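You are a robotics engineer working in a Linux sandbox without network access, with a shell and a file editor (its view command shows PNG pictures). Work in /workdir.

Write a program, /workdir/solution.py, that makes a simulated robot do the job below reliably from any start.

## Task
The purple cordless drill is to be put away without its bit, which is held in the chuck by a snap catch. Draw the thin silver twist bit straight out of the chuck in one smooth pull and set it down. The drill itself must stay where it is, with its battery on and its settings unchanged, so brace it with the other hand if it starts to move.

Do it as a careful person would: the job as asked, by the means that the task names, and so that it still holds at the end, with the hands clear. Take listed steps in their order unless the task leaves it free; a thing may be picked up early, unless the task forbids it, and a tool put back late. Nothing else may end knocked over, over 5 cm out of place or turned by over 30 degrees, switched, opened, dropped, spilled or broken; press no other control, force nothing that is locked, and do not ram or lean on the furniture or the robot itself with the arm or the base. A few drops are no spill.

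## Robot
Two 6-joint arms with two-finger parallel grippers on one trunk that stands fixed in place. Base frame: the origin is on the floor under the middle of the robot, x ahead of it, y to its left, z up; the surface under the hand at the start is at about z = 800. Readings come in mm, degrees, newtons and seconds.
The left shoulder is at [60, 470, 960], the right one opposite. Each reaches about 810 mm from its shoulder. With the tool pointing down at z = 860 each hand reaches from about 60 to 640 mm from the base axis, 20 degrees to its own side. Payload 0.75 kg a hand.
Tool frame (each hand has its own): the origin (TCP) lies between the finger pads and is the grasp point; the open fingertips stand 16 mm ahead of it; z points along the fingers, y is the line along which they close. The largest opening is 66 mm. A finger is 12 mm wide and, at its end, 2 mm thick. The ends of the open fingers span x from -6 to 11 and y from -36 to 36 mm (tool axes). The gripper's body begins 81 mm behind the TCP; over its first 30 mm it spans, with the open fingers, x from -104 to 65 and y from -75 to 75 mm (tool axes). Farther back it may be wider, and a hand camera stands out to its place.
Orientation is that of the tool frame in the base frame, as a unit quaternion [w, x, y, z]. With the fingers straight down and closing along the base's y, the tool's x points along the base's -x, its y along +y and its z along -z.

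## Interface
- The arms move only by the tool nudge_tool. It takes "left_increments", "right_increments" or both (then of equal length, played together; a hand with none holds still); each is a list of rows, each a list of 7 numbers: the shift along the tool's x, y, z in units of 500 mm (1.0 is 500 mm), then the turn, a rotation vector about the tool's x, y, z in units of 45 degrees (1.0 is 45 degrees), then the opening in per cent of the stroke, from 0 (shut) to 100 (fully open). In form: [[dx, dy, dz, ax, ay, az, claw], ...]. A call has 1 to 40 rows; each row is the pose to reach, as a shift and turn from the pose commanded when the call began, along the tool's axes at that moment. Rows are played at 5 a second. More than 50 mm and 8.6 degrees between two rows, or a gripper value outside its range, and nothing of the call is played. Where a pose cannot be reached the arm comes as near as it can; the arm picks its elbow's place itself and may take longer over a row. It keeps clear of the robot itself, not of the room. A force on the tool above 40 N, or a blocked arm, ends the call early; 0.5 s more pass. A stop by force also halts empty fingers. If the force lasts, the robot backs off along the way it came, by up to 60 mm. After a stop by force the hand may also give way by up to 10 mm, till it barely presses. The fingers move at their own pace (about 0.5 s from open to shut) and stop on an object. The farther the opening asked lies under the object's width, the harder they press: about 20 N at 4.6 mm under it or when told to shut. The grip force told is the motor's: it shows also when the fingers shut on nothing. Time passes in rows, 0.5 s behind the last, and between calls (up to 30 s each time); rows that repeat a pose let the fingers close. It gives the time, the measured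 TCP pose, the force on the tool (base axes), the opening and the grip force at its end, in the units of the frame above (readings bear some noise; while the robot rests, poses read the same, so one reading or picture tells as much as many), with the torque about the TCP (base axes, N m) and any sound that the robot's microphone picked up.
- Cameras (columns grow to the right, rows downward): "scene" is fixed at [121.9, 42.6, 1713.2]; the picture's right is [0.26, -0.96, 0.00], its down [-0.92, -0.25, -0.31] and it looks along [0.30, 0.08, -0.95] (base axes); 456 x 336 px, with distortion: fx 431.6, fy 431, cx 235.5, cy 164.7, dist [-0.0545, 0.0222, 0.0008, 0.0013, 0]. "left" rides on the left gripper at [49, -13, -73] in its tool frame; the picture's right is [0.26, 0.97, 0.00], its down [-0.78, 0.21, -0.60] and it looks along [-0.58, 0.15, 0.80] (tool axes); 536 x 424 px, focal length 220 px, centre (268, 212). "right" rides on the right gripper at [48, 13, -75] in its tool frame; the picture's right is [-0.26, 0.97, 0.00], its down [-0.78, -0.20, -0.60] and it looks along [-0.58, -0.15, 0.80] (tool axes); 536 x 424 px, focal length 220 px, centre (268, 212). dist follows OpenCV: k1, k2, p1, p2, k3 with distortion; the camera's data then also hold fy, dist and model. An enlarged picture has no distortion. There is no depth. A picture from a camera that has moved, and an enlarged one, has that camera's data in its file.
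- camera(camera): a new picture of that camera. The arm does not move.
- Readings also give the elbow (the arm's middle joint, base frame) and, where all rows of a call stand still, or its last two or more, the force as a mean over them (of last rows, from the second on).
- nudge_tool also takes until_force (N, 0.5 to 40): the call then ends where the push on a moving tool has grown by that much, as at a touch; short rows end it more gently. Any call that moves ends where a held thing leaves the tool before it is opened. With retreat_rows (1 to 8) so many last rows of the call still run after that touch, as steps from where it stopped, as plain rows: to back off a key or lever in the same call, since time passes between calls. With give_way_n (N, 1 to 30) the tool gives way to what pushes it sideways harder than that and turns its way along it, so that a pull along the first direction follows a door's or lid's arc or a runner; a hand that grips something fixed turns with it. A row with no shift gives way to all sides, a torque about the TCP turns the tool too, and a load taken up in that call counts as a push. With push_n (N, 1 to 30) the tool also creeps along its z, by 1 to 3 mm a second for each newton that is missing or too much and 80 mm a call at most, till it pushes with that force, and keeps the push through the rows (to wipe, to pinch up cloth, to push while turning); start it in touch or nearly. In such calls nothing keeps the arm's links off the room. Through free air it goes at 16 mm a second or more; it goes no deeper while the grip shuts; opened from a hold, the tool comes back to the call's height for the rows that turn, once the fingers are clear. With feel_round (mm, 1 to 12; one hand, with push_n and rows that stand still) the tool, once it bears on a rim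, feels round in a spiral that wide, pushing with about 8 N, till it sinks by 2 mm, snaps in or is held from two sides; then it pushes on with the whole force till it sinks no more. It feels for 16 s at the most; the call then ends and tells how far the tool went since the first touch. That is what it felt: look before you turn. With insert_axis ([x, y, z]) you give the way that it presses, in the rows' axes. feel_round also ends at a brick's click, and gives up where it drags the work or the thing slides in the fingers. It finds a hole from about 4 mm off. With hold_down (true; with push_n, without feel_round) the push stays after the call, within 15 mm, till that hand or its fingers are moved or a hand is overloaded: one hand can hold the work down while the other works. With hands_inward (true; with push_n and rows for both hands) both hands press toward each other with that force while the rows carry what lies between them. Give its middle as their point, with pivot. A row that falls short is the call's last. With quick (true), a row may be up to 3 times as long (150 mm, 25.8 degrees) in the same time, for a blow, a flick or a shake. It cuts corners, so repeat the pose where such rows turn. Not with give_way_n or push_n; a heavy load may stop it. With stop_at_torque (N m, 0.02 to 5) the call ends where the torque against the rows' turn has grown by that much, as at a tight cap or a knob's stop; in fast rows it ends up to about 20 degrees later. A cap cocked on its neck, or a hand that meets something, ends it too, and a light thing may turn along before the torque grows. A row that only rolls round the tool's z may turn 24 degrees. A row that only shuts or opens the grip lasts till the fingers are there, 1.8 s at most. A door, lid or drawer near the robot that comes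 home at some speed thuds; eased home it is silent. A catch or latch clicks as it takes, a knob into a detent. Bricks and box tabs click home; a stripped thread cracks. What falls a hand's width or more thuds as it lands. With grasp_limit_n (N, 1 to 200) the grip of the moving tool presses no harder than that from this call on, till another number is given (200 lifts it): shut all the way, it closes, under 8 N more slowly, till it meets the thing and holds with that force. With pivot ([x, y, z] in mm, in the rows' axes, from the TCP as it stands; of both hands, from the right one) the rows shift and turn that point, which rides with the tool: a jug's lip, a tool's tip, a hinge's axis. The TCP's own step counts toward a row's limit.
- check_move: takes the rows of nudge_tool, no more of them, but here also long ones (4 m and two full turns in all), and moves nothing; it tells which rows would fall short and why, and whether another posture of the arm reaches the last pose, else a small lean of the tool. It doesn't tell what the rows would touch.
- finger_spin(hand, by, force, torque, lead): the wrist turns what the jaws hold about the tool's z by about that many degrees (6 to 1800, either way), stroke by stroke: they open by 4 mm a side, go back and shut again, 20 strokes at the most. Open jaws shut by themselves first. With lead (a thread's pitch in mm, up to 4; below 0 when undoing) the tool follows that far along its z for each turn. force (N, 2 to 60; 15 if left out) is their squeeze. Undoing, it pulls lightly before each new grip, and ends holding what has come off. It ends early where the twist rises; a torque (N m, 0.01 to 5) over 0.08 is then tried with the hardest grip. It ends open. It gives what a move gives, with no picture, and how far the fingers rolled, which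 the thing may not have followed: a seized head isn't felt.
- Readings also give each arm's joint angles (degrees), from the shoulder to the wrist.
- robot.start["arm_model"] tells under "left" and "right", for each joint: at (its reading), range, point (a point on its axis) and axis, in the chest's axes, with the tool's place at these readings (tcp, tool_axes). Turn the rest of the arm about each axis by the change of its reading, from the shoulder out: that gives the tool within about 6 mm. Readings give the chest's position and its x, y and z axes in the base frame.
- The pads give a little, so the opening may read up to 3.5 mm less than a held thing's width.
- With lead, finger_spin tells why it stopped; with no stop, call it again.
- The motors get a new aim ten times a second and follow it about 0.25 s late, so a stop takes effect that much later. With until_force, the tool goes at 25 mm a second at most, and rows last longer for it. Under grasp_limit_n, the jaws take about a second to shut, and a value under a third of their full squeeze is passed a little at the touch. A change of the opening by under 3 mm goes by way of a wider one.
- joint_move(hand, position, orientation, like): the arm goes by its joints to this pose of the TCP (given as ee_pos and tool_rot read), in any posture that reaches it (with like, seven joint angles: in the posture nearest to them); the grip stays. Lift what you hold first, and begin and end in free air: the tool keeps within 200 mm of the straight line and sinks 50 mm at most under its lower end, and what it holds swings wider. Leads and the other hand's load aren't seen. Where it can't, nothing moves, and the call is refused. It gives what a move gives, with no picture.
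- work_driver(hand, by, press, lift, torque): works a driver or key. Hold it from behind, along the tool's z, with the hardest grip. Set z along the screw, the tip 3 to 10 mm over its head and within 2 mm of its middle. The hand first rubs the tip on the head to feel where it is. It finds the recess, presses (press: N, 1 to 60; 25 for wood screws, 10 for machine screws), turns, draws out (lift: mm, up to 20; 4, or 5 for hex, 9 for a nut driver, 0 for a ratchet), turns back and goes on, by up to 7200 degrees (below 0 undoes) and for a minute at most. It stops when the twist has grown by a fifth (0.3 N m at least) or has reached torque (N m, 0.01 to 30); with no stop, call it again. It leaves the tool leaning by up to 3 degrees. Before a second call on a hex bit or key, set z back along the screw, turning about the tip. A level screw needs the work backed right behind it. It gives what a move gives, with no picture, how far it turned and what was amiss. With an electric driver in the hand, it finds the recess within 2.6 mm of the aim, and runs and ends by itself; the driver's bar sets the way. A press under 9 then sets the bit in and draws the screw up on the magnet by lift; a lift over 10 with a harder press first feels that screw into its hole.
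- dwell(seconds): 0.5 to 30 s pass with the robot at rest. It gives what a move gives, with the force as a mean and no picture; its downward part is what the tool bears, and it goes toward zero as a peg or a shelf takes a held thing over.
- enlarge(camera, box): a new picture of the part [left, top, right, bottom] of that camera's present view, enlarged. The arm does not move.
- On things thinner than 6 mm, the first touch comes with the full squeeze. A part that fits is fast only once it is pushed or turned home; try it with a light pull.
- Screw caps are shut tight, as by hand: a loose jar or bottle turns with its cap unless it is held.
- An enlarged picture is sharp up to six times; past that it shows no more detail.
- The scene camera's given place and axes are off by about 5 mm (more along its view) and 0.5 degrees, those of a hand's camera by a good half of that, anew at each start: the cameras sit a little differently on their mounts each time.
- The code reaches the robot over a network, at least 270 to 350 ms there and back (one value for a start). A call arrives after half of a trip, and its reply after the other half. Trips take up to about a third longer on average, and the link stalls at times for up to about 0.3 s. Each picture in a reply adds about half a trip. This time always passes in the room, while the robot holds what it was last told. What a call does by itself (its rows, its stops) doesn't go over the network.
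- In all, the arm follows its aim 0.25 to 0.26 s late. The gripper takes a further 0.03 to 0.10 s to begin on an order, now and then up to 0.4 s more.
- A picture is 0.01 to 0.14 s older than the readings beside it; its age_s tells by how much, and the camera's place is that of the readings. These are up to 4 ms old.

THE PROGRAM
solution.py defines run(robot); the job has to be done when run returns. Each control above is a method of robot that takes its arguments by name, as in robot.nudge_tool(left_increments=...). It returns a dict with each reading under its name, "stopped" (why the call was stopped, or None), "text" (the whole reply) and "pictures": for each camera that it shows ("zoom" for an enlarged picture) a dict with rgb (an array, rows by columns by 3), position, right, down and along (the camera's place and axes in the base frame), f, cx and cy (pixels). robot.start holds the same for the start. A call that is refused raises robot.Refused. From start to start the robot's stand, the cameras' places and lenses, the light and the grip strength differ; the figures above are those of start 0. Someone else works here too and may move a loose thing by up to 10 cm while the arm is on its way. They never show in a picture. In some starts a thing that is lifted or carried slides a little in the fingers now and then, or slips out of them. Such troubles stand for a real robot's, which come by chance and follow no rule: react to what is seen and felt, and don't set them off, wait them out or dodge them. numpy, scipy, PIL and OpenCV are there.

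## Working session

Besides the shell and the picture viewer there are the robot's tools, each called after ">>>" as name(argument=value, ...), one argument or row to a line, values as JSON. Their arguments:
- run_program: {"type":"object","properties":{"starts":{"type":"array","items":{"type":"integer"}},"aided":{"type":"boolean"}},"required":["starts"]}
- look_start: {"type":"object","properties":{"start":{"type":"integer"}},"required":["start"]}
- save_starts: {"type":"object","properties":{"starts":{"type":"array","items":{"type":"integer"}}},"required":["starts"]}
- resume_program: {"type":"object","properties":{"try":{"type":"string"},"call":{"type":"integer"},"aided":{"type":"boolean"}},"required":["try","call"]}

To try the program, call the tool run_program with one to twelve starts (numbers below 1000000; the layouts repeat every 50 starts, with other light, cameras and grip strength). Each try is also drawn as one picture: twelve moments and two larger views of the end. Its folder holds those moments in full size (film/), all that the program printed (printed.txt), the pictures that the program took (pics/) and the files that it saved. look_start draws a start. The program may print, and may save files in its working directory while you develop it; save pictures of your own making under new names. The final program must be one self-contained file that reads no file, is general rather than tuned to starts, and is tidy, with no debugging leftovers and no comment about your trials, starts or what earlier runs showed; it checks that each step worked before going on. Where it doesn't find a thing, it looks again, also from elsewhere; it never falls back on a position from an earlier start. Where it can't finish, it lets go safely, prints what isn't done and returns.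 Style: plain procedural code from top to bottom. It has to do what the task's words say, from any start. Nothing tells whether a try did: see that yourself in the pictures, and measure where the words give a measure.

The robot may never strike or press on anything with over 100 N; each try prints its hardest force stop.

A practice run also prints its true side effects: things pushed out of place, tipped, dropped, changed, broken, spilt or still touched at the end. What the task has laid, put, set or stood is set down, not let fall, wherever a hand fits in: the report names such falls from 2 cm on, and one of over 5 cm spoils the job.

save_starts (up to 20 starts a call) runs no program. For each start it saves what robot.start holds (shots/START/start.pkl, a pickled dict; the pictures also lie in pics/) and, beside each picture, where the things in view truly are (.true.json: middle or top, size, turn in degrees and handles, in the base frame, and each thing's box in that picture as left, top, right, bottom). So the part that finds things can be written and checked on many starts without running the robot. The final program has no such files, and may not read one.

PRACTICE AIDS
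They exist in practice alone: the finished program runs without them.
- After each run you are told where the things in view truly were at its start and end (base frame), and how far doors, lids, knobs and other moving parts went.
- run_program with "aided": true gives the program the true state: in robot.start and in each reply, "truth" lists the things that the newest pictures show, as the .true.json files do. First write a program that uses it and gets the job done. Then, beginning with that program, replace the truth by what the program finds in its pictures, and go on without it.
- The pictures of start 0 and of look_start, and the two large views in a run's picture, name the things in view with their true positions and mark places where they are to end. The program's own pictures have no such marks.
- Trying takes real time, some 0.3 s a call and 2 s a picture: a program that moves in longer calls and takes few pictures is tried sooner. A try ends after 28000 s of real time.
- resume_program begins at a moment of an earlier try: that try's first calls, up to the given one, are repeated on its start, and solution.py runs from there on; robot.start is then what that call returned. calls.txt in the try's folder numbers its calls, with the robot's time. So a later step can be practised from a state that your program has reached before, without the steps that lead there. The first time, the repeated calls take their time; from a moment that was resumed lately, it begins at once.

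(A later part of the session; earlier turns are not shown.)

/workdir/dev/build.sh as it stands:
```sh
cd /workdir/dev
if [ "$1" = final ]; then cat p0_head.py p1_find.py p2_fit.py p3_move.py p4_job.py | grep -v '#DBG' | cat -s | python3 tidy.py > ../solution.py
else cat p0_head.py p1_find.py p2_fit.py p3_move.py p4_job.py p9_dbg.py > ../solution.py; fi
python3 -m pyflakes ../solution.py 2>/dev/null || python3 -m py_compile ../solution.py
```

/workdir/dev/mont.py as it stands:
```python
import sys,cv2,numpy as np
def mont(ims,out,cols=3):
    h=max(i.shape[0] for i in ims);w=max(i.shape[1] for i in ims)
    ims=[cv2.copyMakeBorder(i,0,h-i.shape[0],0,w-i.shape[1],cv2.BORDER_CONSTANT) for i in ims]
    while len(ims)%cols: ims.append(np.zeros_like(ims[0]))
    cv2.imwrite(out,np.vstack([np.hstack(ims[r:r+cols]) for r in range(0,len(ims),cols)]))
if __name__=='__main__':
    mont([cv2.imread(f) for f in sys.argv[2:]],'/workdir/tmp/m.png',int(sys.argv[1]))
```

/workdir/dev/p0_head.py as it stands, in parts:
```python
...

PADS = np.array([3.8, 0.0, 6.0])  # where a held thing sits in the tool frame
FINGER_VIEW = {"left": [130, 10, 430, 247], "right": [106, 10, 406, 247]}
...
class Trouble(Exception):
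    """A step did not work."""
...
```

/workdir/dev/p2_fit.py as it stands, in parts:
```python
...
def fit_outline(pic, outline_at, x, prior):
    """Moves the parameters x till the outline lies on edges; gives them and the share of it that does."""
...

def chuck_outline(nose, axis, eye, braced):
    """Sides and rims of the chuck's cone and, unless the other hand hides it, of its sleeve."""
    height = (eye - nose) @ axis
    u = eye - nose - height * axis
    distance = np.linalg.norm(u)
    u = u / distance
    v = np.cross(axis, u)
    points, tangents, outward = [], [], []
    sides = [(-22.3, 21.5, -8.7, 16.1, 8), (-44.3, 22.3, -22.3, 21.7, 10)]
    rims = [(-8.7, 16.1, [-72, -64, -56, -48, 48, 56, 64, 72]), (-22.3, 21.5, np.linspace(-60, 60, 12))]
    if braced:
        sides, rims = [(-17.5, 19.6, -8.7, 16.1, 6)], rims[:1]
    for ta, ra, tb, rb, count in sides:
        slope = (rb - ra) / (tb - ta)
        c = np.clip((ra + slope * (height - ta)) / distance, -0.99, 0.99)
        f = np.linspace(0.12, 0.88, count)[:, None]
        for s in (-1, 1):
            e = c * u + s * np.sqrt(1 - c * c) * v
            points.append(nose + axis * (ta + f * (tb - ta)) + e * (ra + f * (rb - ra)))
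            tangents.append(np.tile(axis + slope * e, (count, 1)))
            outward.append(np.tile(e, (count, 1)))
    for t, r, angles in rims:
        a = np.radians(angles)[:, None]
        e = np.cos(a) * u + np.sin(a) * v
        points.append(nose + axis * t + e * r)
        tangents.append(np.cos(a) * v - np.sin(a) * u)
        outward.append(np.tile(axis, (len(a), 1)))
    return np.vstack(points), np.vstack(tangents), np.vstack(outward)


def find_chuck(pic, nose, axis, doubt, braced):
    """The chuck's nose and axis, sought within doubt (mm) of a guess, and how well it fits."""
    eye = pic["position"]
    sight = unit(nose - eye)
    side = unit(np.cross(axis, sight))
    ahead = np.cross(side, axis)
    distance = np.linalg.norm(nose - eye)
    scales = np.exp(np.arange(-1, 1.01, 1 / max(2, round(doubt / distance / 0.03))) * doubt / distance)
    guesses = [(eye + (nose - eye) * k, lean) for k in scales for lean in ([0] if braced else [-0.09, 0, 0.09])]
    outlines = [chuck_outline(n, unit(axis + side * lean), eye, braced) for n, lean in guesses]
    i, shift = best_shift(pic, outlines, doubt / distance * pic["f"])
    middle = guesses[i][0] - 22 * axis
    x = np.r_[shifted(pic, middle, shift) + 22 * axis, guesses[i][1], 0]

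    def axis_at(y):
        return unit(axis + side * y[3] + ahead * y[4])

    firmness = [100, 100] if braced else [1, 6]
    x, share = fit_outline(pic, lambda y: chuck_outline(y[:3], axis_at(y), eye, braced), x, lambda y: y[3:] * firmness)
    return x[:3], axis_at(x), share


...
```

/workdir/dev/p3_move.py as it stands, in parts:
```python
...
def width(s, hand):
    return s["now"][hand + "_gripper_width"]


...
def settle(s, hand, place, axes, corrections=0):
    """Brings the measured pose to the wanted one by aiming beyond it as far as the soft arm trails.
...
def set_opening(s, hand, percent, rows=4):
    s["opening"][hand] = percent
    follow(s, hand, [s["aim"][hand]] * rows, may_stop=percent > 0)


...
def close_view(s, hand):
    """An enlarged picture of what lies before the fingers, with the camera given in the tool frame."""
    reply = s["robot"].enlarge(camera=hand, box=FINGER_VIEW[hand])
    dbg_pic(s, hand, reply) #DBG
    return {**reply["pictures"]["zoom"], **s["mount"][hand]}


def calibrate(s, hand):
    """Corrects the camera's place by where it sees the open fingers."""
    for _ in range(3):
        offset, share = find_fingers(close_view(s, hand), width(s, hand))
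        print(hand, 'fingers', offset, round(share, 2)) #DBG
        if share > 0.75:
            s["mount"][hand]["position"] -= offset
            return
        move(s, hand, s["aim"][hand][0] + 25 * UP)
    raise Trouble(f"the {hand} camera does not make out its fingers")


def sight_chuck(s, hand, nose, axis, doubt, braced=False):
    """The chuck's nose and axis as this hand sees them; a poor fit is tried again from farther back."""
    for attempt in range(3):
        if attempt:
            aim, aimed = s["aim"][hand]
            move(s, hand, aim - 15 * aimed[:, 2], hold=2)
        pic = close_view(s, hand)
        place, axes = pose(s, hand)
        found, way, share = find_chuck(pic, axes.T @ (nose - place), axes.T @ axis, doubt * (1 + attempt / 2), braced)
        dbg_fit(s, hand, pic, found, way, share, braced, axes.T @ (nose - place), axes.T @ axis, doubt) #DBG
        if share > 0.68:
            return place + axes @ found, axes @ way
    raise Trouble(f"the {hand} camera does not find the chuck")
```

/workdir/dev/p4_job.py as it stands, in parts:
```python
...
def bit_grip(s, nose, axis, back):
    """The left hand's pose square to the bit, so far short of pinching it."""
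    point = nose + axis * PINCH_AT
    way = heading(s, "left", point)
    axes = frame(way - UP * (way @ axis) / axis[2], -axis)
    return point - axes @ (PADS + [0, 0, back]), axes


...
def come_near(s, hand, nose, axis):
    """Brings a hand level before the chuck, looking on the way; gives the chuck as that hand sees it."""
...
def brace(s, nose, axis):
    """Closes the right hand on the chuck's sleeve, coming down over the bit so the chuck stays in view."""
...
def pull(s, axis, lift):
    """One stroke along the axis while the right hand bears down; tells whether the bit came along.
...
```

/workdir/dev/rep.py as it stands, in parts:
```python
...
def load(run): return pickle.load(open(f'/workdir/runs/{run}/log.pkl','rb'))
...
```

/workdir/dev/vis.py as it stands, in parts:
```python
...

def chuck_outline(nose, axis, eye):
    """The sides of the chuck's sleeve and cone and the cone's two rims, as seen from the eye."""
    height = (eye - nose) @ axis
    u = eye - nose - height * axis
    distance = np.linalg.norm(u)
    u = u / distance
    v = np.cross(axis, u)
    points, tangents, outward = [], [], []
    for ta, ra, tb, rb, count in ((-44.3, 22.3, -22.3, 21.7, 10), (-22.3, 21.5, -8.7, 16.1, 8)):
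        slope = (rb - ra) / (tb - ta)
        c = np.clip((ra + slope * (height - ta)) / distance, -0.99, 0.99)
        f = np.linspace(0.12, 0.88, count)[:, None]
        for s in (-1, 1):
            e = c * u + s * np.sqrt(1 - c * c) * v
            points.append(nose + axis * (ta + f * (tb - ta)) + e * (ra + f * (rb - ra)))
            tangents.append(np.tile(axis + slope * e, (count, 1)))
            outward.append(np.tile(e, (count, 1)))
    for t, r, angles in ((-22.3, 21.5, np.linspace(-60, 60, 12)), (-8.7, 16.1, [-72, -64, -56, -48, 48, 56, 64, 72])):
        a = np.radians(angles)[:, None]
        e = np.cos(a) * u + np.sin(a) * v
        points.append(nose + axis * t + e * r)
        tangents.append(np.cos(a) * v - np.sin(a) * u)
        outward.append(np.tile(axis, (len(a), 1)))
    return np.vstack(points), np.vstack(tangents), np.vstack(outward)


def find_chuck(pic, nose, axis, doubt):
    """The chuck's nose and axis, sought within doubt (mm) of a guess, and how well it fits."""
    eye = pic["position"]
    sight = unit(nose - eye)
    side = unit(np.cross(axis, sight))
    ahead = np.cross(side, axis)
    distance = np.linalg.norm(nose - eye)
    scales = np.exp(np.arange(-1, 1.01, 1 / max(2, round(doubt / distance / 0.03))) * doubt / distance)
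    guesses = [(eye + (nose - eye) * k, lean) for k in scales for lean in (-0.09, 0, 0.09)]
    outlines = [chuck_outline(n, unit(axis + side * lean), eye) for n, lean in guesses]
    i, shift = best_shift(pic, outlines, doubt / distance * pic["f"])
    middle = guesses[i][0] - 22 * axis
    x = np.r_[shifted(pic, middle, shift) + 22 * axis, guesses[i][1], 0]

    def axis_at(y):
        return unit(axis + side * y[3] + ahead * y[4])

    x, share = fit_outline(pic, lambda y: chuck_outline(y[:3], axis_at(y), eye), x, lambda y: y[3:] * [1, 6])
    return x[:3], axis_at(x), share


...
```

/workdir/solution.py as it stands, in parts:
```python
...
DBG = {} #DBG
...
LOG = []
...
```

```bash
cd /workdir/dev; cat p4_job.py p9_dbg.py; cat rep.py ov.py
```

```text
# The steps of the job

def pitch_of(s, hand):
    return -np.degrees(np.arcsin(np.clip(s["aim"][hand][1][2, 2], -1, 1)))


def swing_in_steps(s, hand, place, pitch):
    start, first = s["aim"][hand][0], pitch_of(s, hand)
    count = max(1, int(np.ceil(abs(pitch - first) / 46)))
    for f in np.arange(1, count + 1) / count:
        swing(s, hand, start + (place - start) * f, first + (pitch - first) * f)


def park(s, hand):
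    """Lifts an empty hand above the drill's height and takes it aside."""
    place = s["aim"][hand][0]
    if place[2] < 1070:
        move(s, hand, np.r_[place[:2], 1100], may_stop=True)
    swing_in_steps(s, hand, PARK[hand], 45 if pitch_of(s, hand) < 45 else 80)


def survey(s):
    """The chuck's nose and axis and a spot for the bit: from the scene camera, else from the left hand."""
    pic = s["scene"] = picture(s, "scene")
    drill = None
    for pitch, lookout in ((None, None), (60, [330, 260, 1160]), (90, [330, 300, 1160]), (60, [400, 120, 1180])):
        if lookout:
            swing_in_steps(s, "left", np.array(lookout, float), pitch)
            pic = picture(s, "left")
        drill = drill or find_drill(pic)
        if drill:
            nose, toward = drill
            spot = find_spot(pic, nose, toward, shoulder(s, "left"))
            if spot is not None:
                print('survey', nose, toward * 100, spot) #DBG
                return nose, toward * np.sin(LEAN) + UP * np.cos(LEAN), spot
    raise Trouble("no bare spot for the bit is in view" if drill else "the drill is not in view")


def bit_grip(s, nose, axis, back):
    """The left hand's pose square to the bit, so far short of pinching it."""
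    point = nose + axis * PINCH_AT
    way = heading(s, "left", point)
    axes = frame(way - UP * (way @ axis) / axis[2], -axis)
    return point - axes @ (PADS + [0, 0, back]), axes


def sleeve_grip(s, nose, axis, back, height):
    """The right hand's pose with its pads along the chuck's axis, so far short of it at this height."""
    point = nose + axis * height
    axes = frame(heading(s, "right", point) + 0.07 * UP, -axis)
    return point - axes @ (PADS + [0, 0, back]), axes


def come_near(s, hand, nose, axis):
    """Brings a hand level before the chuck, looking on the way; gives the chuck as that hand sees it."""
    high = nose + 120 * UP - 110 * heading(s, hand, nose)
    swing_in_steps(s, hand, high, 40)
    swing(s, hand, high, -4)
    calibrate(s, hand)
    if drill_shifted(s["scene"], picture(s, "scene"), nose):
        raise Trouble("the drill has been moved")
    move(s, hand, *(bit_grip(s, nose, axis, 85) if hand == "left" else sleeve_grip(s, nose, axis, 85, 8)), hold=2)
    return sight_chuck(s, hand, nose, axis, 30)


def brace(s, nose, axis):
    """Closes the right hand on the chuck's sleeve, coming down over the bit so the chuck stays in view."""
    seen = come_near(s, "right", nose, axis)
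    for back in (45, 15, 0):
        settle(s, "right", *sleeve_grip(s, *seen, back, 8))
        seen = sight_chuck(s, "right", *seen, 12)
    place, axes = sleeve_grip(s, *seen, 0, 8)
    settle(s, "right", place + axis * (BRACE_AT - 8), axes, corrections=3)
    set_opening(s, "right", 0)
    if abs(width(s, "right") - SLEEVE_WIDTH) > 4:
        raise Trouble("the right hand did not close on the chuck's sleeve")


def pinch(s, seen):
    """Closes the left hand on the bit, close to the chuck."""
    set_opening(s, "left", 50, rows=1)
    for back in (45, 20, 0):
        settle(s, "left", *bit_grip(s, *seen, back))
        seen = sight_chuck(s, "left", *seen, 8, braced=True)
    settle(s, "left", *bit_grip(s, *seen, 0), corrections=2)
    set_opening(s, "left", 0)
    return seen


def pull(s, axis, lift):
    """One stroke along the axis while the right hand bears down; tells whether the bit came along.

    The arm takes up the strain and the wrist carries it through the catch, which keeps the shoulder's
    friction out of the force reading.
    """
    resting = s["aim"]["right"]
    follow(s, "right", [straining(s, "right", -axis * force) for force in (0, 4, 8, 10, 10)])
    place, axes = s["aim"]["left"]
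    stroke = [straining(s, "left", axis * force, lift * share) for force, share in ((11, 0), (20, 0), (27, 0.9), (31, 1))]
    top, tilt = place + axis * 100, Rotation.from_matrix(stroke[-1][1] @ axes.T).as_rotvec()
    for f in (0.2, 0.4, 0.6, 0.8, 1, 1):
        stroke.append((stroke[3][0] * (1 - f) + top * f, Rotation.from_rotvec(tilt * (1 - f * f)).as_matrix() @ axes))
    before = pose(s, "left")[0]
    follow(s, "left", stroke, may_stop=True)
    print([l for l in s["now"]["text"].split("\n") if "heard" in l]) #DBG
    out = (pose(s, "left")[0] - before) @ axis > 45 and width(s, "left") > 0.4
    move(s, "right", *resting, step=12)
    return out


def lay_down(s, spot):
    """Carries the bit to the spot, lowers it till the fingertips touch the table and lets go."""
    swing_in_steps(s, "left", spot + 170 * UP, 75)
    close_view(s, "left") #DBG
    move(s, "left", spot + 55 * UP, step=25)
    move(s, "left", spot + 38 * UP, step=6)
    touched = np.inf
    for _ in range(6):
        move(s, "left", s["aim"]["left"][0] - 36 * UP, step=1.0, may_stop=True, until_force=6)
        height = pose(s, "left")[0][2]
        if s["now"]["stopped"] and (height < TABLE + 23 or abs(height - touched) < 2):
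            break
        touched = height
    close_view(s, "left") #DBG
    set_opening(s, "left", 20, rows=5)
    close_view(s, "left") #DBG
    set_opening(s, "left", 50, rows=2)
    move(s, "left", s["aim"]["left"][0] + 45 * UP, step=15)
    set_opening(s, "left", 100, rows=2)
    close_view(s, "left") #DBG


def let_go_of_drill(s, axis):
    set_opening(s, "right", 100)
    place, axes = s["aim"]["right"]
    move(s, "right", place + 45 * axis, step=15)
    move(s, "right", place + 60 * axis - 80 * axes[:, 2])


def run(robot):
    s = {"robot": robot, "now": robot.start, "opening": {"left": 100, "right": 100}}
    s["aim"] = {hand: pose(s, hand) for hand in PARK}
    s["mount"] = {hand: mount_of(s, hand) for hand in PARK}
    try:
        park(s, "left")
        park(s, "right")
        nose, axis, spot = survey(s)
        seen = come_near(s, "left", nose, axis)
        settle(s, "left", *bit_grip(s, *seen, 80))
        seen = sight_chuck(s, "left", *seen, 12)
        brace(s, seen[0], axis)
        seen = pinch(s, seen)
        close_view(s, "left") #DBG
        print('out', pull(s, axis, 5.5))
        close_view(s, "left") #DBG
        lay_down(s, spot)
        let_go_of_drill(s, axis)
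        park(s, "left")
        park(s, "right")
    except (Trouble, robot.Refused) as trouble:
        print("Not done:", trouble)
    dbg_save() #DBG


import pickle, sys
np.set_printoptions(precision=1, suppress=True, linewidth=200)
LOG = []
def dbg_who():
    f = sys._getframe(2)
    while f.f_code.co_name in ('follow', 'move', 'settle', 'swing', 'swing_in_steps', 'close_view'): f = f.f_back
    return f.f_code.co_name
def dbg_move(s, h):
    r = s['now']; p, A = pose(s, h)
    LOG.append(('move', dbg_who(), h, s['aim'][h], {k: v for k, v in r.items() if k != 'pictures'}))
    if r['stopped']: print('STOP', dbg_who(), r['stopped'])
def dbg_pic(s, h, reply):
    LOG.append(('pic', dbg_who(), h, {**reply['pictures']['zoom'], **{k: v.copy() for k, v in s['mount'][h].items()}}, pose(s, h), reply.get('truth'), width(s, h)))
def dbg_fit(s, h, pic, found, way, share, braced, n0, a0, doubt):
    LOG.append(('fit', dbg_who(), h, found, way, share, braced, n0, a0, doubt))
def dbg_save():
    pickle.dump(LOG, open('log.pkl', 'wb'))
import pickle,sys,numpy as np
from scipy.spatial.transform import Rotation
np.set_printoptions(precision=1,suppress=True,linewidth=220)
def load(run): return pickle.load(open(f'/workdir/runs/{run}/log.pkl','rb'))
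if __name__=='__main__':
    who=sys.argv[2:]
    for e in load(sys.argv[1]):
        if who and e[1] not in who and e[0] not in who: continue
        if e[0]=='move':
            _,w,h,(P,A),r=e;q=np.array(r[h+'_joint angles'])
            print(f"{r['time']:5.1f} {w[:8]:8} {h[0]}",np.array(r[h+'_ee_pos']),'e',r[h+'_ee_pos']-P,'F',np.round(r[h+'_wrist_force']).astype(int),'w',r[h+'_gripper_width'],r[h+'_gripper_force'],'q',np.round(q[3:6]).astype(int),r['stopped'] or '')
        elif e[0]=='fit':
            _,w,h,n,a,sh,br,n0,a0,d=e;print(f'      fit {h[0]}',n,'d',n-n0,np.degrees(a[1:]),round(sh,2),'braced' if br else '')
import sys,cv2,numpy as np
from rep import load
from mont import mont
sys.path.insert(0,'/workdir');import solution as S
def pics(run):
    L=load(run)
    for i,e in enumerate(L):
        if e[0]=='pic': yield e,(L[i+1] if i+1<len(L) and L[i+1][0]=='fit' else None)
def draw(e,f,scale=.6):
    p=e[3];im=(255*(p['rgb'][...,::-1]/255.)**.7).astype(np.uint8).copy()
    if f:
        for u in S.project(p,S.chuck_outline(f[3],f[4],p['position'],f[6])[0]):cv2.circle(im,(int(u[0]),int(u[1])),2,(0,255,0),-1)
    cv2.putText(im,f'{e[1][:9]} {e[2][0]}'+(f' {f[5]:.2f}' if f else ''),(5,415),0,.9,(0,255,255),2)
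    return cv2.resize(im,None,fx=scale,fy=scale,interpolation=cv2.INTER_AREA)
if __name__=='__main__':
    P=list(pics(sys.argv[1]));sel=[int(a) for a in sys.argv[2:]] or range(len(P))
    mont([draw(*P[i],.6 if len(sel)>6 else .8) for i in sel],'/workdir/tmp/m.png',4 if len(sel)>6 else 3)
```

```bash
cd /workdir/dev; cp p4_job.py p4_job_old.py.bak; python3 - <<'EOF'
import re
s=open('p2_fit.py').read()
s=s.replace('def chuck_outline(nose, axis, eye, braced):\n    """Sides and rims of the chuck\'s cone and, unless the other hand hides it, of its sleeve."""','def chuck_outline(nose, axis, eye):\n    """Sides and rims of the chuck\'s cone and sleeve."""')
s=s.replace('''    if braced:
        sides, rims = [(-17.5, 19.6, -8.7, 16.1, 6)], rims[:1]
''','')
s=s.replace('def find_chuck(pic, nose, axis, doubt, braced):','def find_chuck(pic, nose, axis, doubt):')
s=s.replace('for lean in ([0] if braced else [-0.09, 0, 0.09])]','for lean in (-0.09, 0, 0.09)]')
s=s.replace('eye, braced) for n, lean','eye) for n, lean')
s=s.replace('''    firmness = [100, 100] if braced else [1, 6]
    x, share = fit_outline(pic, lambda y: chuck_outline(y[:3], axis_at(y), eye, braced), x, lambda y: y[3:] * firmness)''','''    x, share = fit_outline(pic, lambda y: chuck_outline(y[:3], axis_at(y), eye), x, lambda y: y[3:] * [1, 6])''')
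open('p2_fit.py','w').write(s)
s=open('p3_move.py').read()
s=s.replace('def sight_chuck(s, hand, nose, axis, doubt, braced=False):','def sight_chuck(s, hand, nose, axis, doubt):')
s=s.replace('doubt * (1 + attempt / 2), braced)','doubt * (1 + attempt / 2))').replace('share, braced, axes.T','share, False, axes.T').replace('if share > 0.75:','if share > 0.68:')
open('p3_move.py','w').write(s)
s=open('ov.py').read()
s=s.replace(",p['position'],f[6])",",p['position'])")
open('ov.py','w').write(s)
s=open('p0_head.py').read()
s=s.replace('PADS = np.array([3.8, 0.0, 6.0])','PADS = np.array([3.8, 0.0, 7.5])')
open('p0_head.py','w').write(s)
s=open('p4_job.py').read()
a=s.index('def pinch');b=s.index('def pull')
s=s[:a]+'''def measure_bit(s, nose, axis):
    """Lines the left hand up round the bit while the whole chuck is in view, then makes room for the right."""
    seen = come_near(s, "left", nose, axis)
    for back in (45, 15, 0):
        settle(s, "left", *bit_grip(s, *seen, back))
        seen = sight_chuck(s, "left", *seen, 12)
    settle(s, "left", *bit_grip(s, *seen, 80))
    return seen


def pinch(s, seen):
    """Closes the left hand on the bit, close to the chuck."""
    settle(s, "left", *bit_grip(s, *seen, 30))
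    s["opening"]["left"] = 50
    settle(s, "left", *bit_grip(s, *seen, 0), corrections=2)
    close_view(s, "left") #DBG
    LOG.append(('seen', 'pinch', 'left', seen)) #DBG
    set_opening(s, "left", 0)
    if not 0.5 < width(s, "left") < 5:
        raise Trouble("the left hand did not close on the bit")


'''+s[b:]
a=s.index('        seen = come_near(s, "left", nose, axis)\n        settle');b=s.index('        close_view(s, "left") #DBG\n        print(\'out\'')
s=s[:a]+'''        seen = measure_bit(s, nose, axis)
        brace(s, seen[0], axis)
        pinch(s, seen)
'''+s[b:]
s=s.replace('''        print('out', pull(s, axis, 5.5))
''','''        if not pull(s, axis, 5.5):
            raise Trouble("pull")
''')
open('p4_job.py','w').write(s)
EOF
sh build.sh; grep -n "braced" ../solution.py
```

```text
658:def dbg_fit(s, h, pic, found, way, share, braced, n0, a0, doubt):
659:    LOG.append(('fit', dbg_who(), h, found, way, share, braced, n0, a0, doubt))
```

>>> run_program(
  starts=[3,0,2],
)

```text
start 3: the program ran to its end; ended at 65 s after 43 calls; force stops 1, the hardest at 40 N; side effects: chuck is still touched; drill bit is still touched; picture: runs/022_start3/film.png
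truly, at the start (base frame, mm): drill chuck middle [516.0, 90.0, 963.0], turned to -0.0 degrees (shut 0.0, open 360.0); twist bit middle [516.0, 100.0, 1001.0], turned -92.0 degrees; drill clutch ring middle [515.0, 83.0, 933.0], turned to 300.0 degrees (shut 0.0, open 300.0); drill gear switch middle [514.0, 37.0, 898.0], slid to 0.0 (shut 0.0, open 10.0); drill trigger middle [516.0, 121.0, 897.0], slid to -0.0 (shut 0.0, open 8.0); drill direction switch middle [520.0, 100.0, 887.0], slid to -4.0 (shut -4.0, open 4.0); cordless drill middle [515.0, 123.0, 862.0], turned -92.0 degrees; drill battery middle [520.0, 239.0, 859.0], turned -92.0 degrees; battery latch middle [558.0, 234.0, 889.0], turned to -0.0 degrees (shut 0.0, open 10.0)
truly, at the end (base frame, mm): drill chuck middle [517.0, 90.0, 964.0], turned to -0.3 degrees (shut 0.0, open 360.0); twist bit middle [517.0, 99.0, 1001.0], turned -91.0 degrees; drill clutch ring middle [517.0, 82.0, 933.0], turned to 300.0 degrees (shut 0.0, open 300.0); drill trigger middle [517.0, 120.0, 897.0], slid to -0.0 (shut 0.0, open 8.0); drill direction switch middle [521.0, 99.0, 888.0], slid to -4.0 (shut -4.0, open 4.0); drill gear switch middle [516.0, 36.0, 899.0], slid to 0.0 (shut 0.0, open 10.0); cordless drill middle [516.0, 122.0, 863.0], turned -91.0 degrees; battery latch middle [558.0, 234.0, 889.0], turned to -0.0 degrees (shut 0.0, open 10.0); drill battery middle [520.0, 239.0, 859.0], turned -91.0 degrees; guitar tone knob middle [670.0, -133.0, 853.0], turned to 150.0 degrees (shut 0.0, open 300.0); guitar volume knob middle [698.0, -149.0, 853.0], turned to 0.0 degrees (shut 0.0, open 300.0); hex key middle [781.0, 179.0, 806.0], turned -90.0 degrees; pickup selector switch middle [727.0, -163.0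, 858.0], turned to -28.0 degrees (shut -28.0, open 28.0); parts tray middle [822.0, 224.0, 820.0], turned -93.0 degrees; electric guitar middle [1066.0, -248.0, 829.0], turned -30.0 degrees; ash test board middle [690.0, 470.0, 821.0], turned 0.0 degrees
truly, parts that move: drill chuck turns from 0 (shut) to 360 (open) degrees: -0 at the start, -0.3 to 1.1 on the way, -0.3 at the end; drill clutch ring turns from 0 (shut) to 300 (open) degrees: 300 at the start, 300 to 300 on the way, 300 at the end; drill gear switch slides from 0 (shut) to 10 (open) mm: 0 at the start, 0 to 0 on the way, 0 at the end; drill trigger slides from 0 (shut) to 8 (open) mm: -0 at the start, -0 to -0 on the way, -0 at the end; drill direction switch slides from -4 (shut) to 4 (open) mm: -4 at the start, -4 to -4 on the way, -4 at the end; battery latch turns from 0 (shut) to 10 (open) degrees: -0 at the start, -0 to -0 on the way, -0 at the end; guitar tone knob turns from 0 (shut) to 300 (open) degrees: 150 at the start, 150 to 150 on the way, 150 at the end; guitar volume knob turns from 0 (shut) to 300 (open) degrees: 0 at the start, 0 to 0 on the way, 0 at the end
drill score 0.96
survey [512.7  89.  992. ] [  1.7 100.    0. ] [384.7 305.  800. ]
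left fingers [-3.5 -1.9  0.1] 0.83
new purple 0
right fingers [-2.   0.1 -3.5] 0.79
new purple 0
STOP pull stopped in row 8 (left hand): the force on the tool passed its limit at 40 N (the readings are from after the stop); the commanded pose is now the measured one
[]
Not done: pull

start 0: the program ran to its end; ended at 100 s after 61 calls; force stops 0; side effects: none; picture: runs/022_start0/film.png
truly, at the start (base frame, mm): drill chuck middle [416.0, 90.0, 963.0], turned to -0.0 degrees (shut 0.0, open 360.0); drill clutch ring middle [415.0, 83.0, 933.0], turned to 300.0 degrees (shut 0.0, open 300.0); drill trigger middle [416.0, 121.0, 897.0], slid to -0.0 (shut 0.0, open 8.0); drill gear switch middle [414.0, 37.0, 898.0], slid to 0.0 (shut 0.0, open 10.0); cordless drill middle [415.0, 123.0, 862.0], turned -92.0 degrees; drill battery middle [420.0, 239.0, 859.0], turned -92.0 degrees; guitar tone knob middle [570.0, -133.0, 853.0], turned to 150.0 degrees (shut 0.0, open 300.0); guitar volume knob middle [598.0, -149.0, 853.0], turned to 0.0 degrees (shut 0.0, open 300.0)
truly, at the end (base frame, mm): drill chuck middle [416.0, 90.0, 963.0], turned to 1.0 degrees (shut 0.0, open 360.0); sanding block middle [530.0, 610.0, 815.0], turned -10.0 degrees; twist bit middle [312.0, 381.0, 802.0], turned -105.0 degrees; guitar tone knob middle [570.0, -133.0, 853.0], turned to 150.0 degrees (shut 0.0, open 300.0); yellow felt pad middle [620.0, 690.0, 823.0], turned -90.0 degrees; guitar volume knob middle [598.0, -149.0, 853.0], turned to 0.0 degrees (shut 0.0, open 300.0); drill gear switch middle [414.0, 36.0, 898.0], slid to 0.0 (shut 0.0, open 10.0); ash test board middle [590.0, 470.0, 821.0], turned 0.0 degrees
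truly, parts that move: drill chuck turns from 0 (shut) to 360 (open) degrees: -0 at the start, -0 to 1 on the way, 1 at the end; drill clutch ring turns from 0 (shut) to 300 (open) degrees: 300 at the start, 300 to 300 on the way, 300 at the end; drill trigger slides from 0 (shut) to 8 (open) mm: -0 at the start, -0 to -0 on the way, -0 at the end; drill gear switch slides from 0 (shut) to 10 (open) mm: 0 at the start, 0 to 0 on the way, 0 at the end; guitar tone knob turns from 0 (shut) to 300 (open) degrees: 150 at the start, 150 to 150 on the way, 150 at the end; guitar volume knob turns from 0 (shut) to 300 (open) degrees: 0 at the start, 0 to 0 on the way, 0 at the end
drill score 1.0
survey [408.8 104.2 992. ] [ 7.  99.8  0. ] [328.8 376.2 800. ]
left fingers [ 0.1  0.7 10.7] 1.0
new purple 0
right fingers [ 1.8 -0.5 -3.7] 0.75
new purple 0
['heard: pop']
STOP lay_down stopped in row 24 (left hand): the force on the tool changed by as much as was asked; the commanded pose now lies on the row's line, as far along as the tool got

start 2: the program ran to its end; ended at 98 s after 62 calls; force stops 0; side effects: none; picture: runs/022_start2/film.png
truly, at the start (base frame, mm): drill chuck middle [465.0, 40.0, 963.0], turned to -0.0 degrees (shut 0.0, open 360.0); twist bit middle [466.0, 50.0, 1001.0], turned -92.0 degrees; drill clutch ring middle [465.0, 33.0, 933.0], turned to 300.0 degrees (shut 0.0, open 300.0); drill trigger middle [466.0, 71.0, 897.0], slid to -0.0 (shut 0.0, open 8.0); drill gear switch middle [464.0, -13.0, 898.0], slid to 0.0 (shut 0.0, open 10.0); cordless drill middle [465.0, 73.0, 862.0], turned -92.0 degrees; drill battery middle [470.0, 189.0, 859.0], turned -92.0 degrees; guitar tone knob middle [620.0, -183.0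, 853.0], turned to 150.0 degrees (shut 0.0, open 300.0); guitar volume knob middle [648.0, -199.0, 853.0], turned to 0.0 degrees (shut 0.0, open 300.0); pickup selector switch middle [678.0, -213.0, 858.0], turned to -28.0 degrees (shut -28.0, open 28.0)
truly, at the end (base frame, mm): drill chuck middle [466.0, 40.0, 963.0], turned to -0.0 degrees (shut 0.0, open 360.0); sanding block middle [580.0, 560.0, 815.0], turned -10.0 degrees; drill gear switch middle [464.0, -14.0, 898.0], slid to 0.0 (shut 0.0, open 10.0); drill clutch ring middle [465.0, 32.0, 933.0], turned to 300.0 degrees (shut 0.0, open 300.0); guitar tone knob middle [620.0, -183.0, 853.0], turned to 150.0 degrees (shut 0.0, open 300.0); twist bit middle [431.0, 344.0, 802.0], turned -104.0 degrees
truly, parts that move: drill chuck turns from 0 (shut) to 360 (open) degrees: -0 at the start, -0 to 0.5 on the way, -0 at the end; drill clutch ring turns from 0 (shut) to 300 (open) degrees: 300 at the start, 300 to 300 on the way, 300 at the end; drill trigger slides from 0 (shut) to 8 (open) mm: -0 at the start, -0 to -0 on the way, -0 at the end; drill gear switch slides from 0 (shut) to 10 (open) mm: 0 at the start, 0 to 0 on the way, 0 at the end; guitar tone knob turns from 0 (shut) to 300 (open) degrees: 150 at the start, 150 to 150 on the way, 150 at the end; guitar volume knob turns from 0 (shut) to 300 (open) degrees: 0 at the start, 0 to 0 on the way, 0 at the end; pickup selector switch turns from -28 (shut) to 28 (open) degrees: -28 at the start, -28 to -28 on the way, -28 at the end
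drill score 0.98
survey [476.  45. 992.] [  0. 100.   0.] [448. 337. 800.]
left fingers [-1.  -2.6 -0.6] 0.98
new purple 0
right fingers [2.5 0.8 1.2] 0.9
new purple 0
['heard: pop']
STOP lay_down stopped in row 22 (left hand): the force on the tool changed by as much as was asked; the commanded pose now lies on the row's line, as far along as the tool got
```

```bash
cd /workdir/dev; python3 rep.py 022_start3 measure_bit pinch pull brace fit sight_chuck set_opening; echo; python3 rep.py 022_start0 pinch pull lay_down set_opening;  echo; python3 rep.py 022_start2 pinch pull lay_down set_opening; python3 ov.py 022_start0 3 4 10 11 12 13 14 15 16
```

```text
      fit l [ 2.4 17.8 85. ] d [-13.3  15.3 -10.9] [-0.7 -3.2] 0.91 
 16.3 measure_ l [ 473.3  147.3 1001.1] e [-4.1  0.4 -7.3] F [-10   7   6] w 65.7 0.0 q [126   0 -69] 
      fit l [13.2 -1.1 54.3] d [1.5 0.3 0.2] [-0.1  0.2] 0.89 
 18.9 measure_ l [ 498.6  129.7 1011.4] e [-2.5  1.8 -7.9] F [-9  8  3] w 65.7 0.0 q [118   0 -63] 
      fit l [18.3 -3.2 22.7] d [ 0.8 -0.9  0.5] [ 0.1 -0.2] 0.84 
 21.3 measure_ l [ 507.6  117.8 1013.1] e [-3.2  1.6 -9.1] F [-9  7  6] w 65.7 0.1 q [115   0 -61] 
      fit l [17.2 -0.   8.7] d [ 0.7 -0.4  0.5] [ 0.4 -0.1] 0.84 
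 24.7 measure_ l [451.  162.9 986.9] e [  0.9  -1.5 -21.1] F [ 10  -8 -10] w 65.7 0.1 q [132   0 -72] 
      fit r [ 16.   11.2 -10.6] d [  12.4   14.  -101.7] [-5.9 16. ] 0.12 
 34.3 sight_ch r [447.7  28.4 974.8] e [ -0.4   2.6 -27.3] F [10 14 -6] w 65.9 0.0 q [100   1 -45] 
      fit r [-11.2  51.1 175.3] d [ 9.3 57.4 70.8] [39.1 13.4] 0.32 
 36.4 sight_ch r [438.9  16.8 973.8] e [  0.1   2.8 -27.2] F [10 13 -7] w 65.9 0.0 q [104   1 -47] 
      fit r [  0.  -55.4 104.2] d [ 21.4 -49.  -14.8] [-5.4 13.2] 1.0 
 40.0 brace    r [ 509.9   24.8 1007.9] e [ -1.5   0.2 -11.4] F [-11 -11   4] w 65.9 0.1 q [ 89   0 -42] 
      fit r [23.   8.4 54. ] d [-5.9  6.7  2.7] [-0.5 16.9] 0.95 
 42.8 brace    r [529.2  53.8 999.9] e [ -0.3  -1.6 -11.4] F [-13 -15   2] w 65.9 0.1 q [ 78   0 -35] 
      fit r [11.   4.9 20.9] d [-0.4  2.6  0.1] [-0.4 15.4] 0.89 
 45.2 brace    r [ 537.7   68.  1000. ] e [  1.4  -2.1 -12.6] F [-12 -16   2] w 65.9 0.0 q [ 73   0 -32] 
      fit r [10.1  3.2  5.1] d [-0.1  1.7  0.3] [ 0.2 14.7] 0.8 
 47.8 brace    r [533.4  63.6 972.3] e [-0.   0.5 -6.7] F [2 4 5] w 65.9 0.0 q [ 75   0 -37] 
 49.4 brace    r [534.1  61.7 968.6] e [-0.7  1.2 -7.4] F [2 3 6] w 65.9 0.0 q [ 76  -1 -37] 
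 51.3 set_open r [534.7  60.9 968.7] e [-0.1  0.4 -7.3] F [2 3 3] w 43.7 33.2 q [ 76  -1 -37] 
 53.7 pinch    l [ 484.5  137.8 1020.7] e [-1.2  2.3 -4.2] F [-11   8   4] w 65.7 0.1 q [122  -1 -65] 
 55.7 pinch    l [ 509.2  117.1 1012.2] e [-0.5  2.1 -5.9] F [-11  10   4] w 33.1 0.1 q [115   0 -61] 
 58.1 set_open l [ 508.5  115.2 1011.9] e [-1.2  0.2 -6.2] F [-7  7  3] w 3.0 33.0 q [114   0 -61] 
 60.4 pull     r [535.2  60.6 968.6] e [-2.6  6.1 30.7] F [-8 -8 18] w 43.7 33.2 q [ 75  -2 -38] 
 62.8 pull     l [ 510.7  119.  1028.5] e [  0.5 -20.5 -86.5] F [ 2 -1  2] w 3.0 32.7 q [114  -2 -62] stopped in row 8 (left hand): the force on the tool passed its limit at 40 N (the readings are from after the stop); the commanded pose is now the measured one
 64.6 pull     r [537.   60.1 969. ] e [ 2.2 -0.4 -7. ] F [  1  -2 -14] w 43.6 32.8 q [ 75  -2 -38] 

 47.6 set_open r [420.9  81.5 961.4] e [-0.3  1.8 -7. ] F [0 1 4] w 43.7 19.7 q [ 92  -1 -47] 
 50.0 pinch    l [ 382.6  120.5 1000.8] e [-2.4  0.8 -6.5] F [-8  7  6] w 66.0 0.0 q [136   0 -71] 
 52.1 pinch    l [ 405.9   98.  1001. ] e [-1.6  1.2 -6. ] F [-9  9  3] w 33.0 0.0 q [130   0 -68] 
 54.5 set_open l [ 405.8   97.1 1001.3] e [-1.7  0.3 -5.7] F [-6  7  2] w 2.8 20.2 q [129   0 -68] 
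 56.8 pull     r [421.1  81.3 961.5] e [-1.5  4.9 27. ] F [ 2  6 15] w 43.7 19.9 q [ 92  -2 -47] 
 59.7 pull     l [ 411.2  118.8 1086.7] e [  2.   -2.5 -17.3] F [ 5 -6 -7] w 3.1 20.3 q [129  -4 -49] 
 61.3 pull     r [421.3  80.9 960.6] e [ 0.1  1.2 -7.8] F [4 7 0] w 43.7 20.1 q [ 92  -1 -47] 
 64.1 lay_down l [ 369.9  246.8 1029. ] e [ 0.9 -1.9 -8. ] F [10 -7  0] w 3.1 19.6 q [136  -2  10] 
 66.0 lay_down l [325.6 376.6 965.3] e [-3.2  0.4 -4.7] F [-11   2  -6] w 3.1 20.0 q [131   0  55] 
 68.6 lay_down l [327.9 375.8 856.3] e [-0.9 -0.4  1.3] F [ 3 -2  7] w 3.1 20.1 q [143   0  29] 
 70.2 lay_down l [329.3 375.5 838.7] e [ 0.5 -0.7  0.7] F [ 3 -2  7] w 3.1 20.1 q [144   0  25] 
 75.9 lay_down l [330.1 375.8 816.5] e [ 1.3 -0.4 14.5] F [0 1 1] w 3.1 19.9 q [145   0  19] stopped in row 24 (left hand): the force on the tool changed by as much as was asked; the commanded pose now lies on the row's line, as far along as the tool got
 78.5 set_open l [329.9 375.3 816.7] e [-0.2 -0.5  0.2] F [ 2 -3 -3] w 12.8 0.0 q [145   0  19] 
 80.5 set_open l [329.4 374.2 817.1] e [-0.7 -1.6  0.6] F [-6  0  0] w 32.6 0.1 q [145   0  19] 
 82.2 lay_down l [324.8 377.4 855.2] e [-5.3  1.6 -6.3] F [ -2  -1 -12] w 33.0 0.0 q [142   0  31] 
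 83.6 set_open l [326.4 376.7 856.5] e [-3.7  0.9 -5. ] F [-2  1 -8] w 65.8 0.1 q [142   0  30] 
 86.0 set_open r [421.3  80.5 960.5] e [ 0.1  0.8 -7.9] F [2 3 0] w 65.9 0.1 q [ 93  -2 -47] 

 47.5 set_open r [455.5  36.9 967.9] e [ 0.  -0.4 -7.2] F [0 1 6] w 43.6 33.0 q [ 97  -1 -48] 
 49.9 pinch    l [ 424.1   77.9 1014.2] e [-1.5  2.5 -6.1] F [-7  9  5] w 66.0 0.1 q [123   0 -69] 
 51.9 pinch    l [ 446.1   54.  1011.6] e [-0.9  3.1 -6.6] F [-9 10  4] w 32.9 0.1 q [115   0 -64] 
 54.2 set_open l [ 445.9   52.9 1011.3] e [-1.1  2.  -6.9] F [-9  9  6] w 2.9 33.0 q [115   0 -64] 
 56.5 pull     r [455.6  36.5 967.8] e [-2.   5.2 25.8] F [ 4  9 16] w 43.6 33.2 q [ 97  -1 -49] 
 59.4 pull     l [ 450.7   70.8 1093.4] e [  3.7  -4.7 -21.8] F [ 10 -12  -8] w 2.9 33.1 q [115  -3 -49] 
 61.0 pull     r [455.6  36.5 967.7] e [ 0.1 -0.8 -7.4] F [-3 -6  2] w 43.6 32.3 q [ 97  -1 -49] 
 63.6 lay_down l [ 449.8  203.4 1027.3] e [  2.3  -2.8 -15.3] F [12 -9 -3] w 2.9 33.1 q [121   0   7] 
 65.6 lay_down l [445.  337.8 965.5] e [-3.   0.8 -4.5] F [-13   4  -5] w 2.9 32.6 q [106   0  57] 
 68.0 lay_down l [447.8 337.2 855.9] e [-0.2  0.2  0.9] F [ 1 -2  6] w 2.9 33.1 q [116   0  36] 
 69.7 lay_down l [448.3 337.2 838.2] e [0.3 0.2 0.2] F [ 1 -1  7] w 2.9 32.7 q [117   0  33] 
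 74.8 lay_down l [448.5 337.1 819.5] e [ 0.5  0.1 17.5] F [-3  0 -1] w 2.9 32.6 q [118   0  30] stopped in row 22 (left hand): the force on the tool changed by as much as was asked; the commanded pose now lies on the row's line, as far along as the tool got
 77.2 set_open l [448.1 336.2 819.6] e [-0.4 -0.9  0.1] F [2 0 0] w 12.7 0.0 q [118   0  30] 
 79.1 set_open l [448.3 336.3 819.9] e [-0.2 -0.8  0.4] F [ 0 -1  1] w 32.7 0.1 q [118   0  30] 
 80.8 lay_down l [442.4 338.6 852.9] e [ -6.1   1.5 -11.6] F [  0   1 -11] w 32.7 0.1 q [116   0  37] 
 82.1 set_open l [442.4 338.5 853.3] e [ -6.1   1.4 -11.2] F [ -2   0 -10] w 65.8 0.1 q [116   0  37] 
 84.4 set_open r [455.6  36.5 967.6] e [ 0.1 -0.8 -7.5] F [ 2  3 -1] w 65.8 0.0 q [ 97  -1 -48] 
```

View /workdir/tmp/m.png

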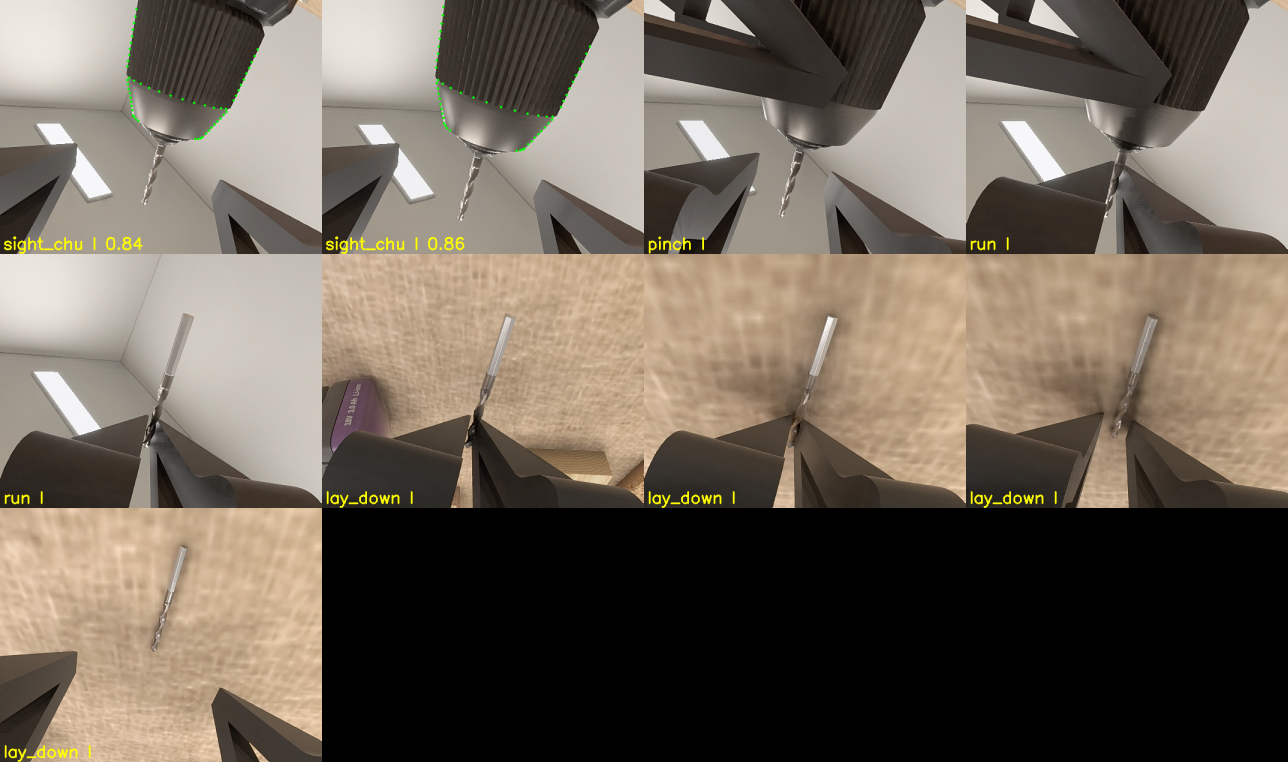

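```bash
cd /workdir/dev; cat res1.py e11.py; tail -12 ../runs/022_start3/calls.txt | cut -c1-200; ls ../runs/022_start3 ../runs/022_start3/film; python3 - <<'EOF'
from rep import load
L=load('022_start3')
print([e for e in L if e[0]=='move'][-2][4]['text'])
EOF
```

```text
M={'left': {'at': [59.78, 11.6, 0.0, 67.37, 0.0, 101.79, 59.75], 'range': [[-175.0, 175.0], [-104.0, 70.0], [0.0, 0.0], [2.0, 178.0], [-175.0, 175.0], [-105.0, 126.0], [-175.0, 175.0]], 'point': [[60.0, 470.0, -48.0], [60.0, 470.0, 0.0], [60.0, 470.0, 0.0], [119.7, 367.5, 281.9], [218.5, 197.8, 320.2], [267.9, 113.0, 339.3], [267.2, 114.2, 234.6]], 'axis': [[0.0, 0.0, -1.0], [0.8641, 0.5033, 0.0], [0.0, 0.0, 0.0], [0.8641, 0.5033, 0.0], [-0.494, 0.8482, -0.1913], [0.8641, 0.5033, 0.0], [0.0067, -0.0116, 0.9999]], 'slides': [False, False, False, False, False, False, False], 'tcp': [266.7, 115.3, 139.6], 'tool_axes': [[-1.0, -0.0003, 0.0059], [-0.0003, 0.9999, 0.0116], [-0.0059, 0.0116, -0.9999]]}, 'right': {'at': [60.26, 16.02, 0.0, 61.1, 0.01, 103.63, 60.14], 'range': [[-175.0, 175.0], [-104.0, 70.0], [0.0, 0.0], [2.0, 178.0], [-175.0, 175.0], [-105.0, 126.0], [-175.0, 175.0]], 'point': [[60.0, -470.0, -48.1], [60.0, -470.0, 0.0], [60.0, -470.0, 0.0], [129.5, -348.4, 271.9], [226.2, -179.2, 316.5], [274.5, -94.5, 338.8], [273.9, -95.7, 234.1]], 'axis': [[0.0, 0.0, 1.0], [-0.8683, 0.4961, 0.0], [0.0, 0.0, 0.0], [-0.8683, 0.4961, 0.0], [0.4836, 0.8464, 0.223], [-0.8683, 0.4961, 0.0002], [-0.0066, -0.0111, -0.9999]], 'slides': [False, False, False, False, False, False, False], 'tcp': [273.3, -96.7, 139.1], 'tool_axes': [[-1.0, -0.0013, 0.0058], [-0.0014, 0.9999, -0.0111], [-0.0058, -0.0111, -0.9999]]}}
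CMD={'left': ([417.8762799581941, 67.84007616281639, 1019.5484478456406], [0.6791988644734356, 0.19709237243243719, 0.5974163157729724, -0.37807042316901374]), 'right': ([433.30299148034726, 38.523635849275045, 964.0347051772278], [0.6965865662716401, -0.3727873894954, 0.5596807015973289, 0.2501084368481256])}
def resume(robot):
    s=init(robot); s.cmd={h:(np.array(p),q2m(q)) for h,(p,q) in CMD.items()}; s.claw={'left':0,'right':0}
    return s
def bend2(model,q,F,extra):
    P,R,pts,axs=chain(model,q)
    tau=np.cross(axs,(P-pts)/1000)@F
    dq=np.degrees(tau/KP);dq[5]-=extra
    P2,R2,_,_=chain(model,np.array(q)+dq)
    return P2-P,R2@R.T,dq

def run(robot):
    s=resume(robot); ax=unit([.0085,.245,.9695])
    c0=dict(s.cmd);q0={h:np.array(s.r[h+'_joint angles']) for h in c0};P0,A0=c0['left']
    def at(h,F,extra=0):
        dP,dR,dq=bend2(M[h],q0[h],F,extra)
        return c0[h][0]+dP,dR@c0[h][1]
    for lim in (9,12,14,16,18,200):
        P=P0+A0[:,2]*5-ax*7
        move(s,'left',s.cmd['left'][0],claw=50,hold=3);move(s,'left',P-A0[:,2]*25,A0,hold=1);move(s,'left',P-ax*7,hold=1);move(s,'left',P,hold=2);r=move(s,'left',P,claw=0,hold=8,grasp_limit_n=lim)
        c0['left']=(P,A0);q0['left']=np.array(s.r['left_joint angles']);z0=s.r['left_ee_pos'][2]
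        print(lim,r['left_ee_pos'],r['left_gripper_width'],r['left_gripper_force'],end='');tr(snap(s,'left'))
        path(s,{'right':[at('right',-ax*f) for f in (12,12)]})
        r=path(s,{'left':[at('left',ax*f,e) for f,e in((8,0),(16,0),(24,6),(28,7),(28,7),(28,7))],'right':[at('right',-ax*18)]*6})
        print(r['left_ee_pos'],r['left_wrist_force'],r['left_gripper_width'],r['left_gripper_force'],sounds(r),r['stopped'],end='');tr(snap(s,'left'))
        if 'pop' in r['text']:return
        path(s,{'right':[at('right',-ax*12)]*3})
32 45.5 s enlarge
33 47.8 s nudge_tool
34 49.4 s nudge_tool
35 51.3 s nudge_tool
36 53.7 s nudge_tool
37 55.7 s nudge_tool
38 56.1 s enlarge
39 58.1 s nudge_tool
40 58.4 s enlarge
41 60.4 s nudge_tool
42 62.8 s nudge_tool
43 64.6 s nudge_tool
../runs/022_start3:
calls.txt
film
film.png
log.pkl
pics
printed.txt
solution.py

../runs/022_start3/film:
00_0s.png
01_5s.png
02_10s.png
03_16s.png
04_22s.png
05_29s.png
06_30s.png
07_37s.png
08_43s.png
09_56s.png
10_63s.png
11_65s.png
time: 62.8
left_ee_pos: [510.7, 119.0, 1028.5]
left_tool_rot: [0.711, 0.152, 0.603, -0.329]
left_wrist_force: [2.1, -0.7, 2.0]
left_ft_torque: [0.37, 0.42, -0.09]
left_gripper_width: 3.0
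left_gripper_force: 32.7
left_joint angles: [37.3, 24.5, 0.0, 114.2, -1.8, -61.8, 11.9]
left_elbow: [202.4, 361.0, 1206.7]
right_ee_pos: [537.1, 60.0, 968.7]
right_tool_rot: [0.678, -0.3, 0.609, 0.283]
right_wrist_force: [3.1, 3.1, 1.6]
right_ft_torque: [-0.14, 0.12, -0.04]
right_gripper_width: 43.6
right_gripper_force: 33.4
right_joint angles: [47.7, 48.0, 0.0, 75.1, -1.7, -37.7, -2.2]
right_elbow: [235.5, -276.9, 1115.6]
left joints allow a turn about the tool's z of: [180.0, -160.0]
chest position: [0.3, 0.1, 960.1]
chest axes: [[1.0, 0.0, -0.0001], [0.0, 1.0, 0.0], [0.0001, 0.0, 1.0]]
stops so far: 1, the hardest at 40 N
stopped in row 8 (left hand): the force on the tool passed its limit at 40 N (the readings are from after the stop); the commanded pose is now the measured one
```

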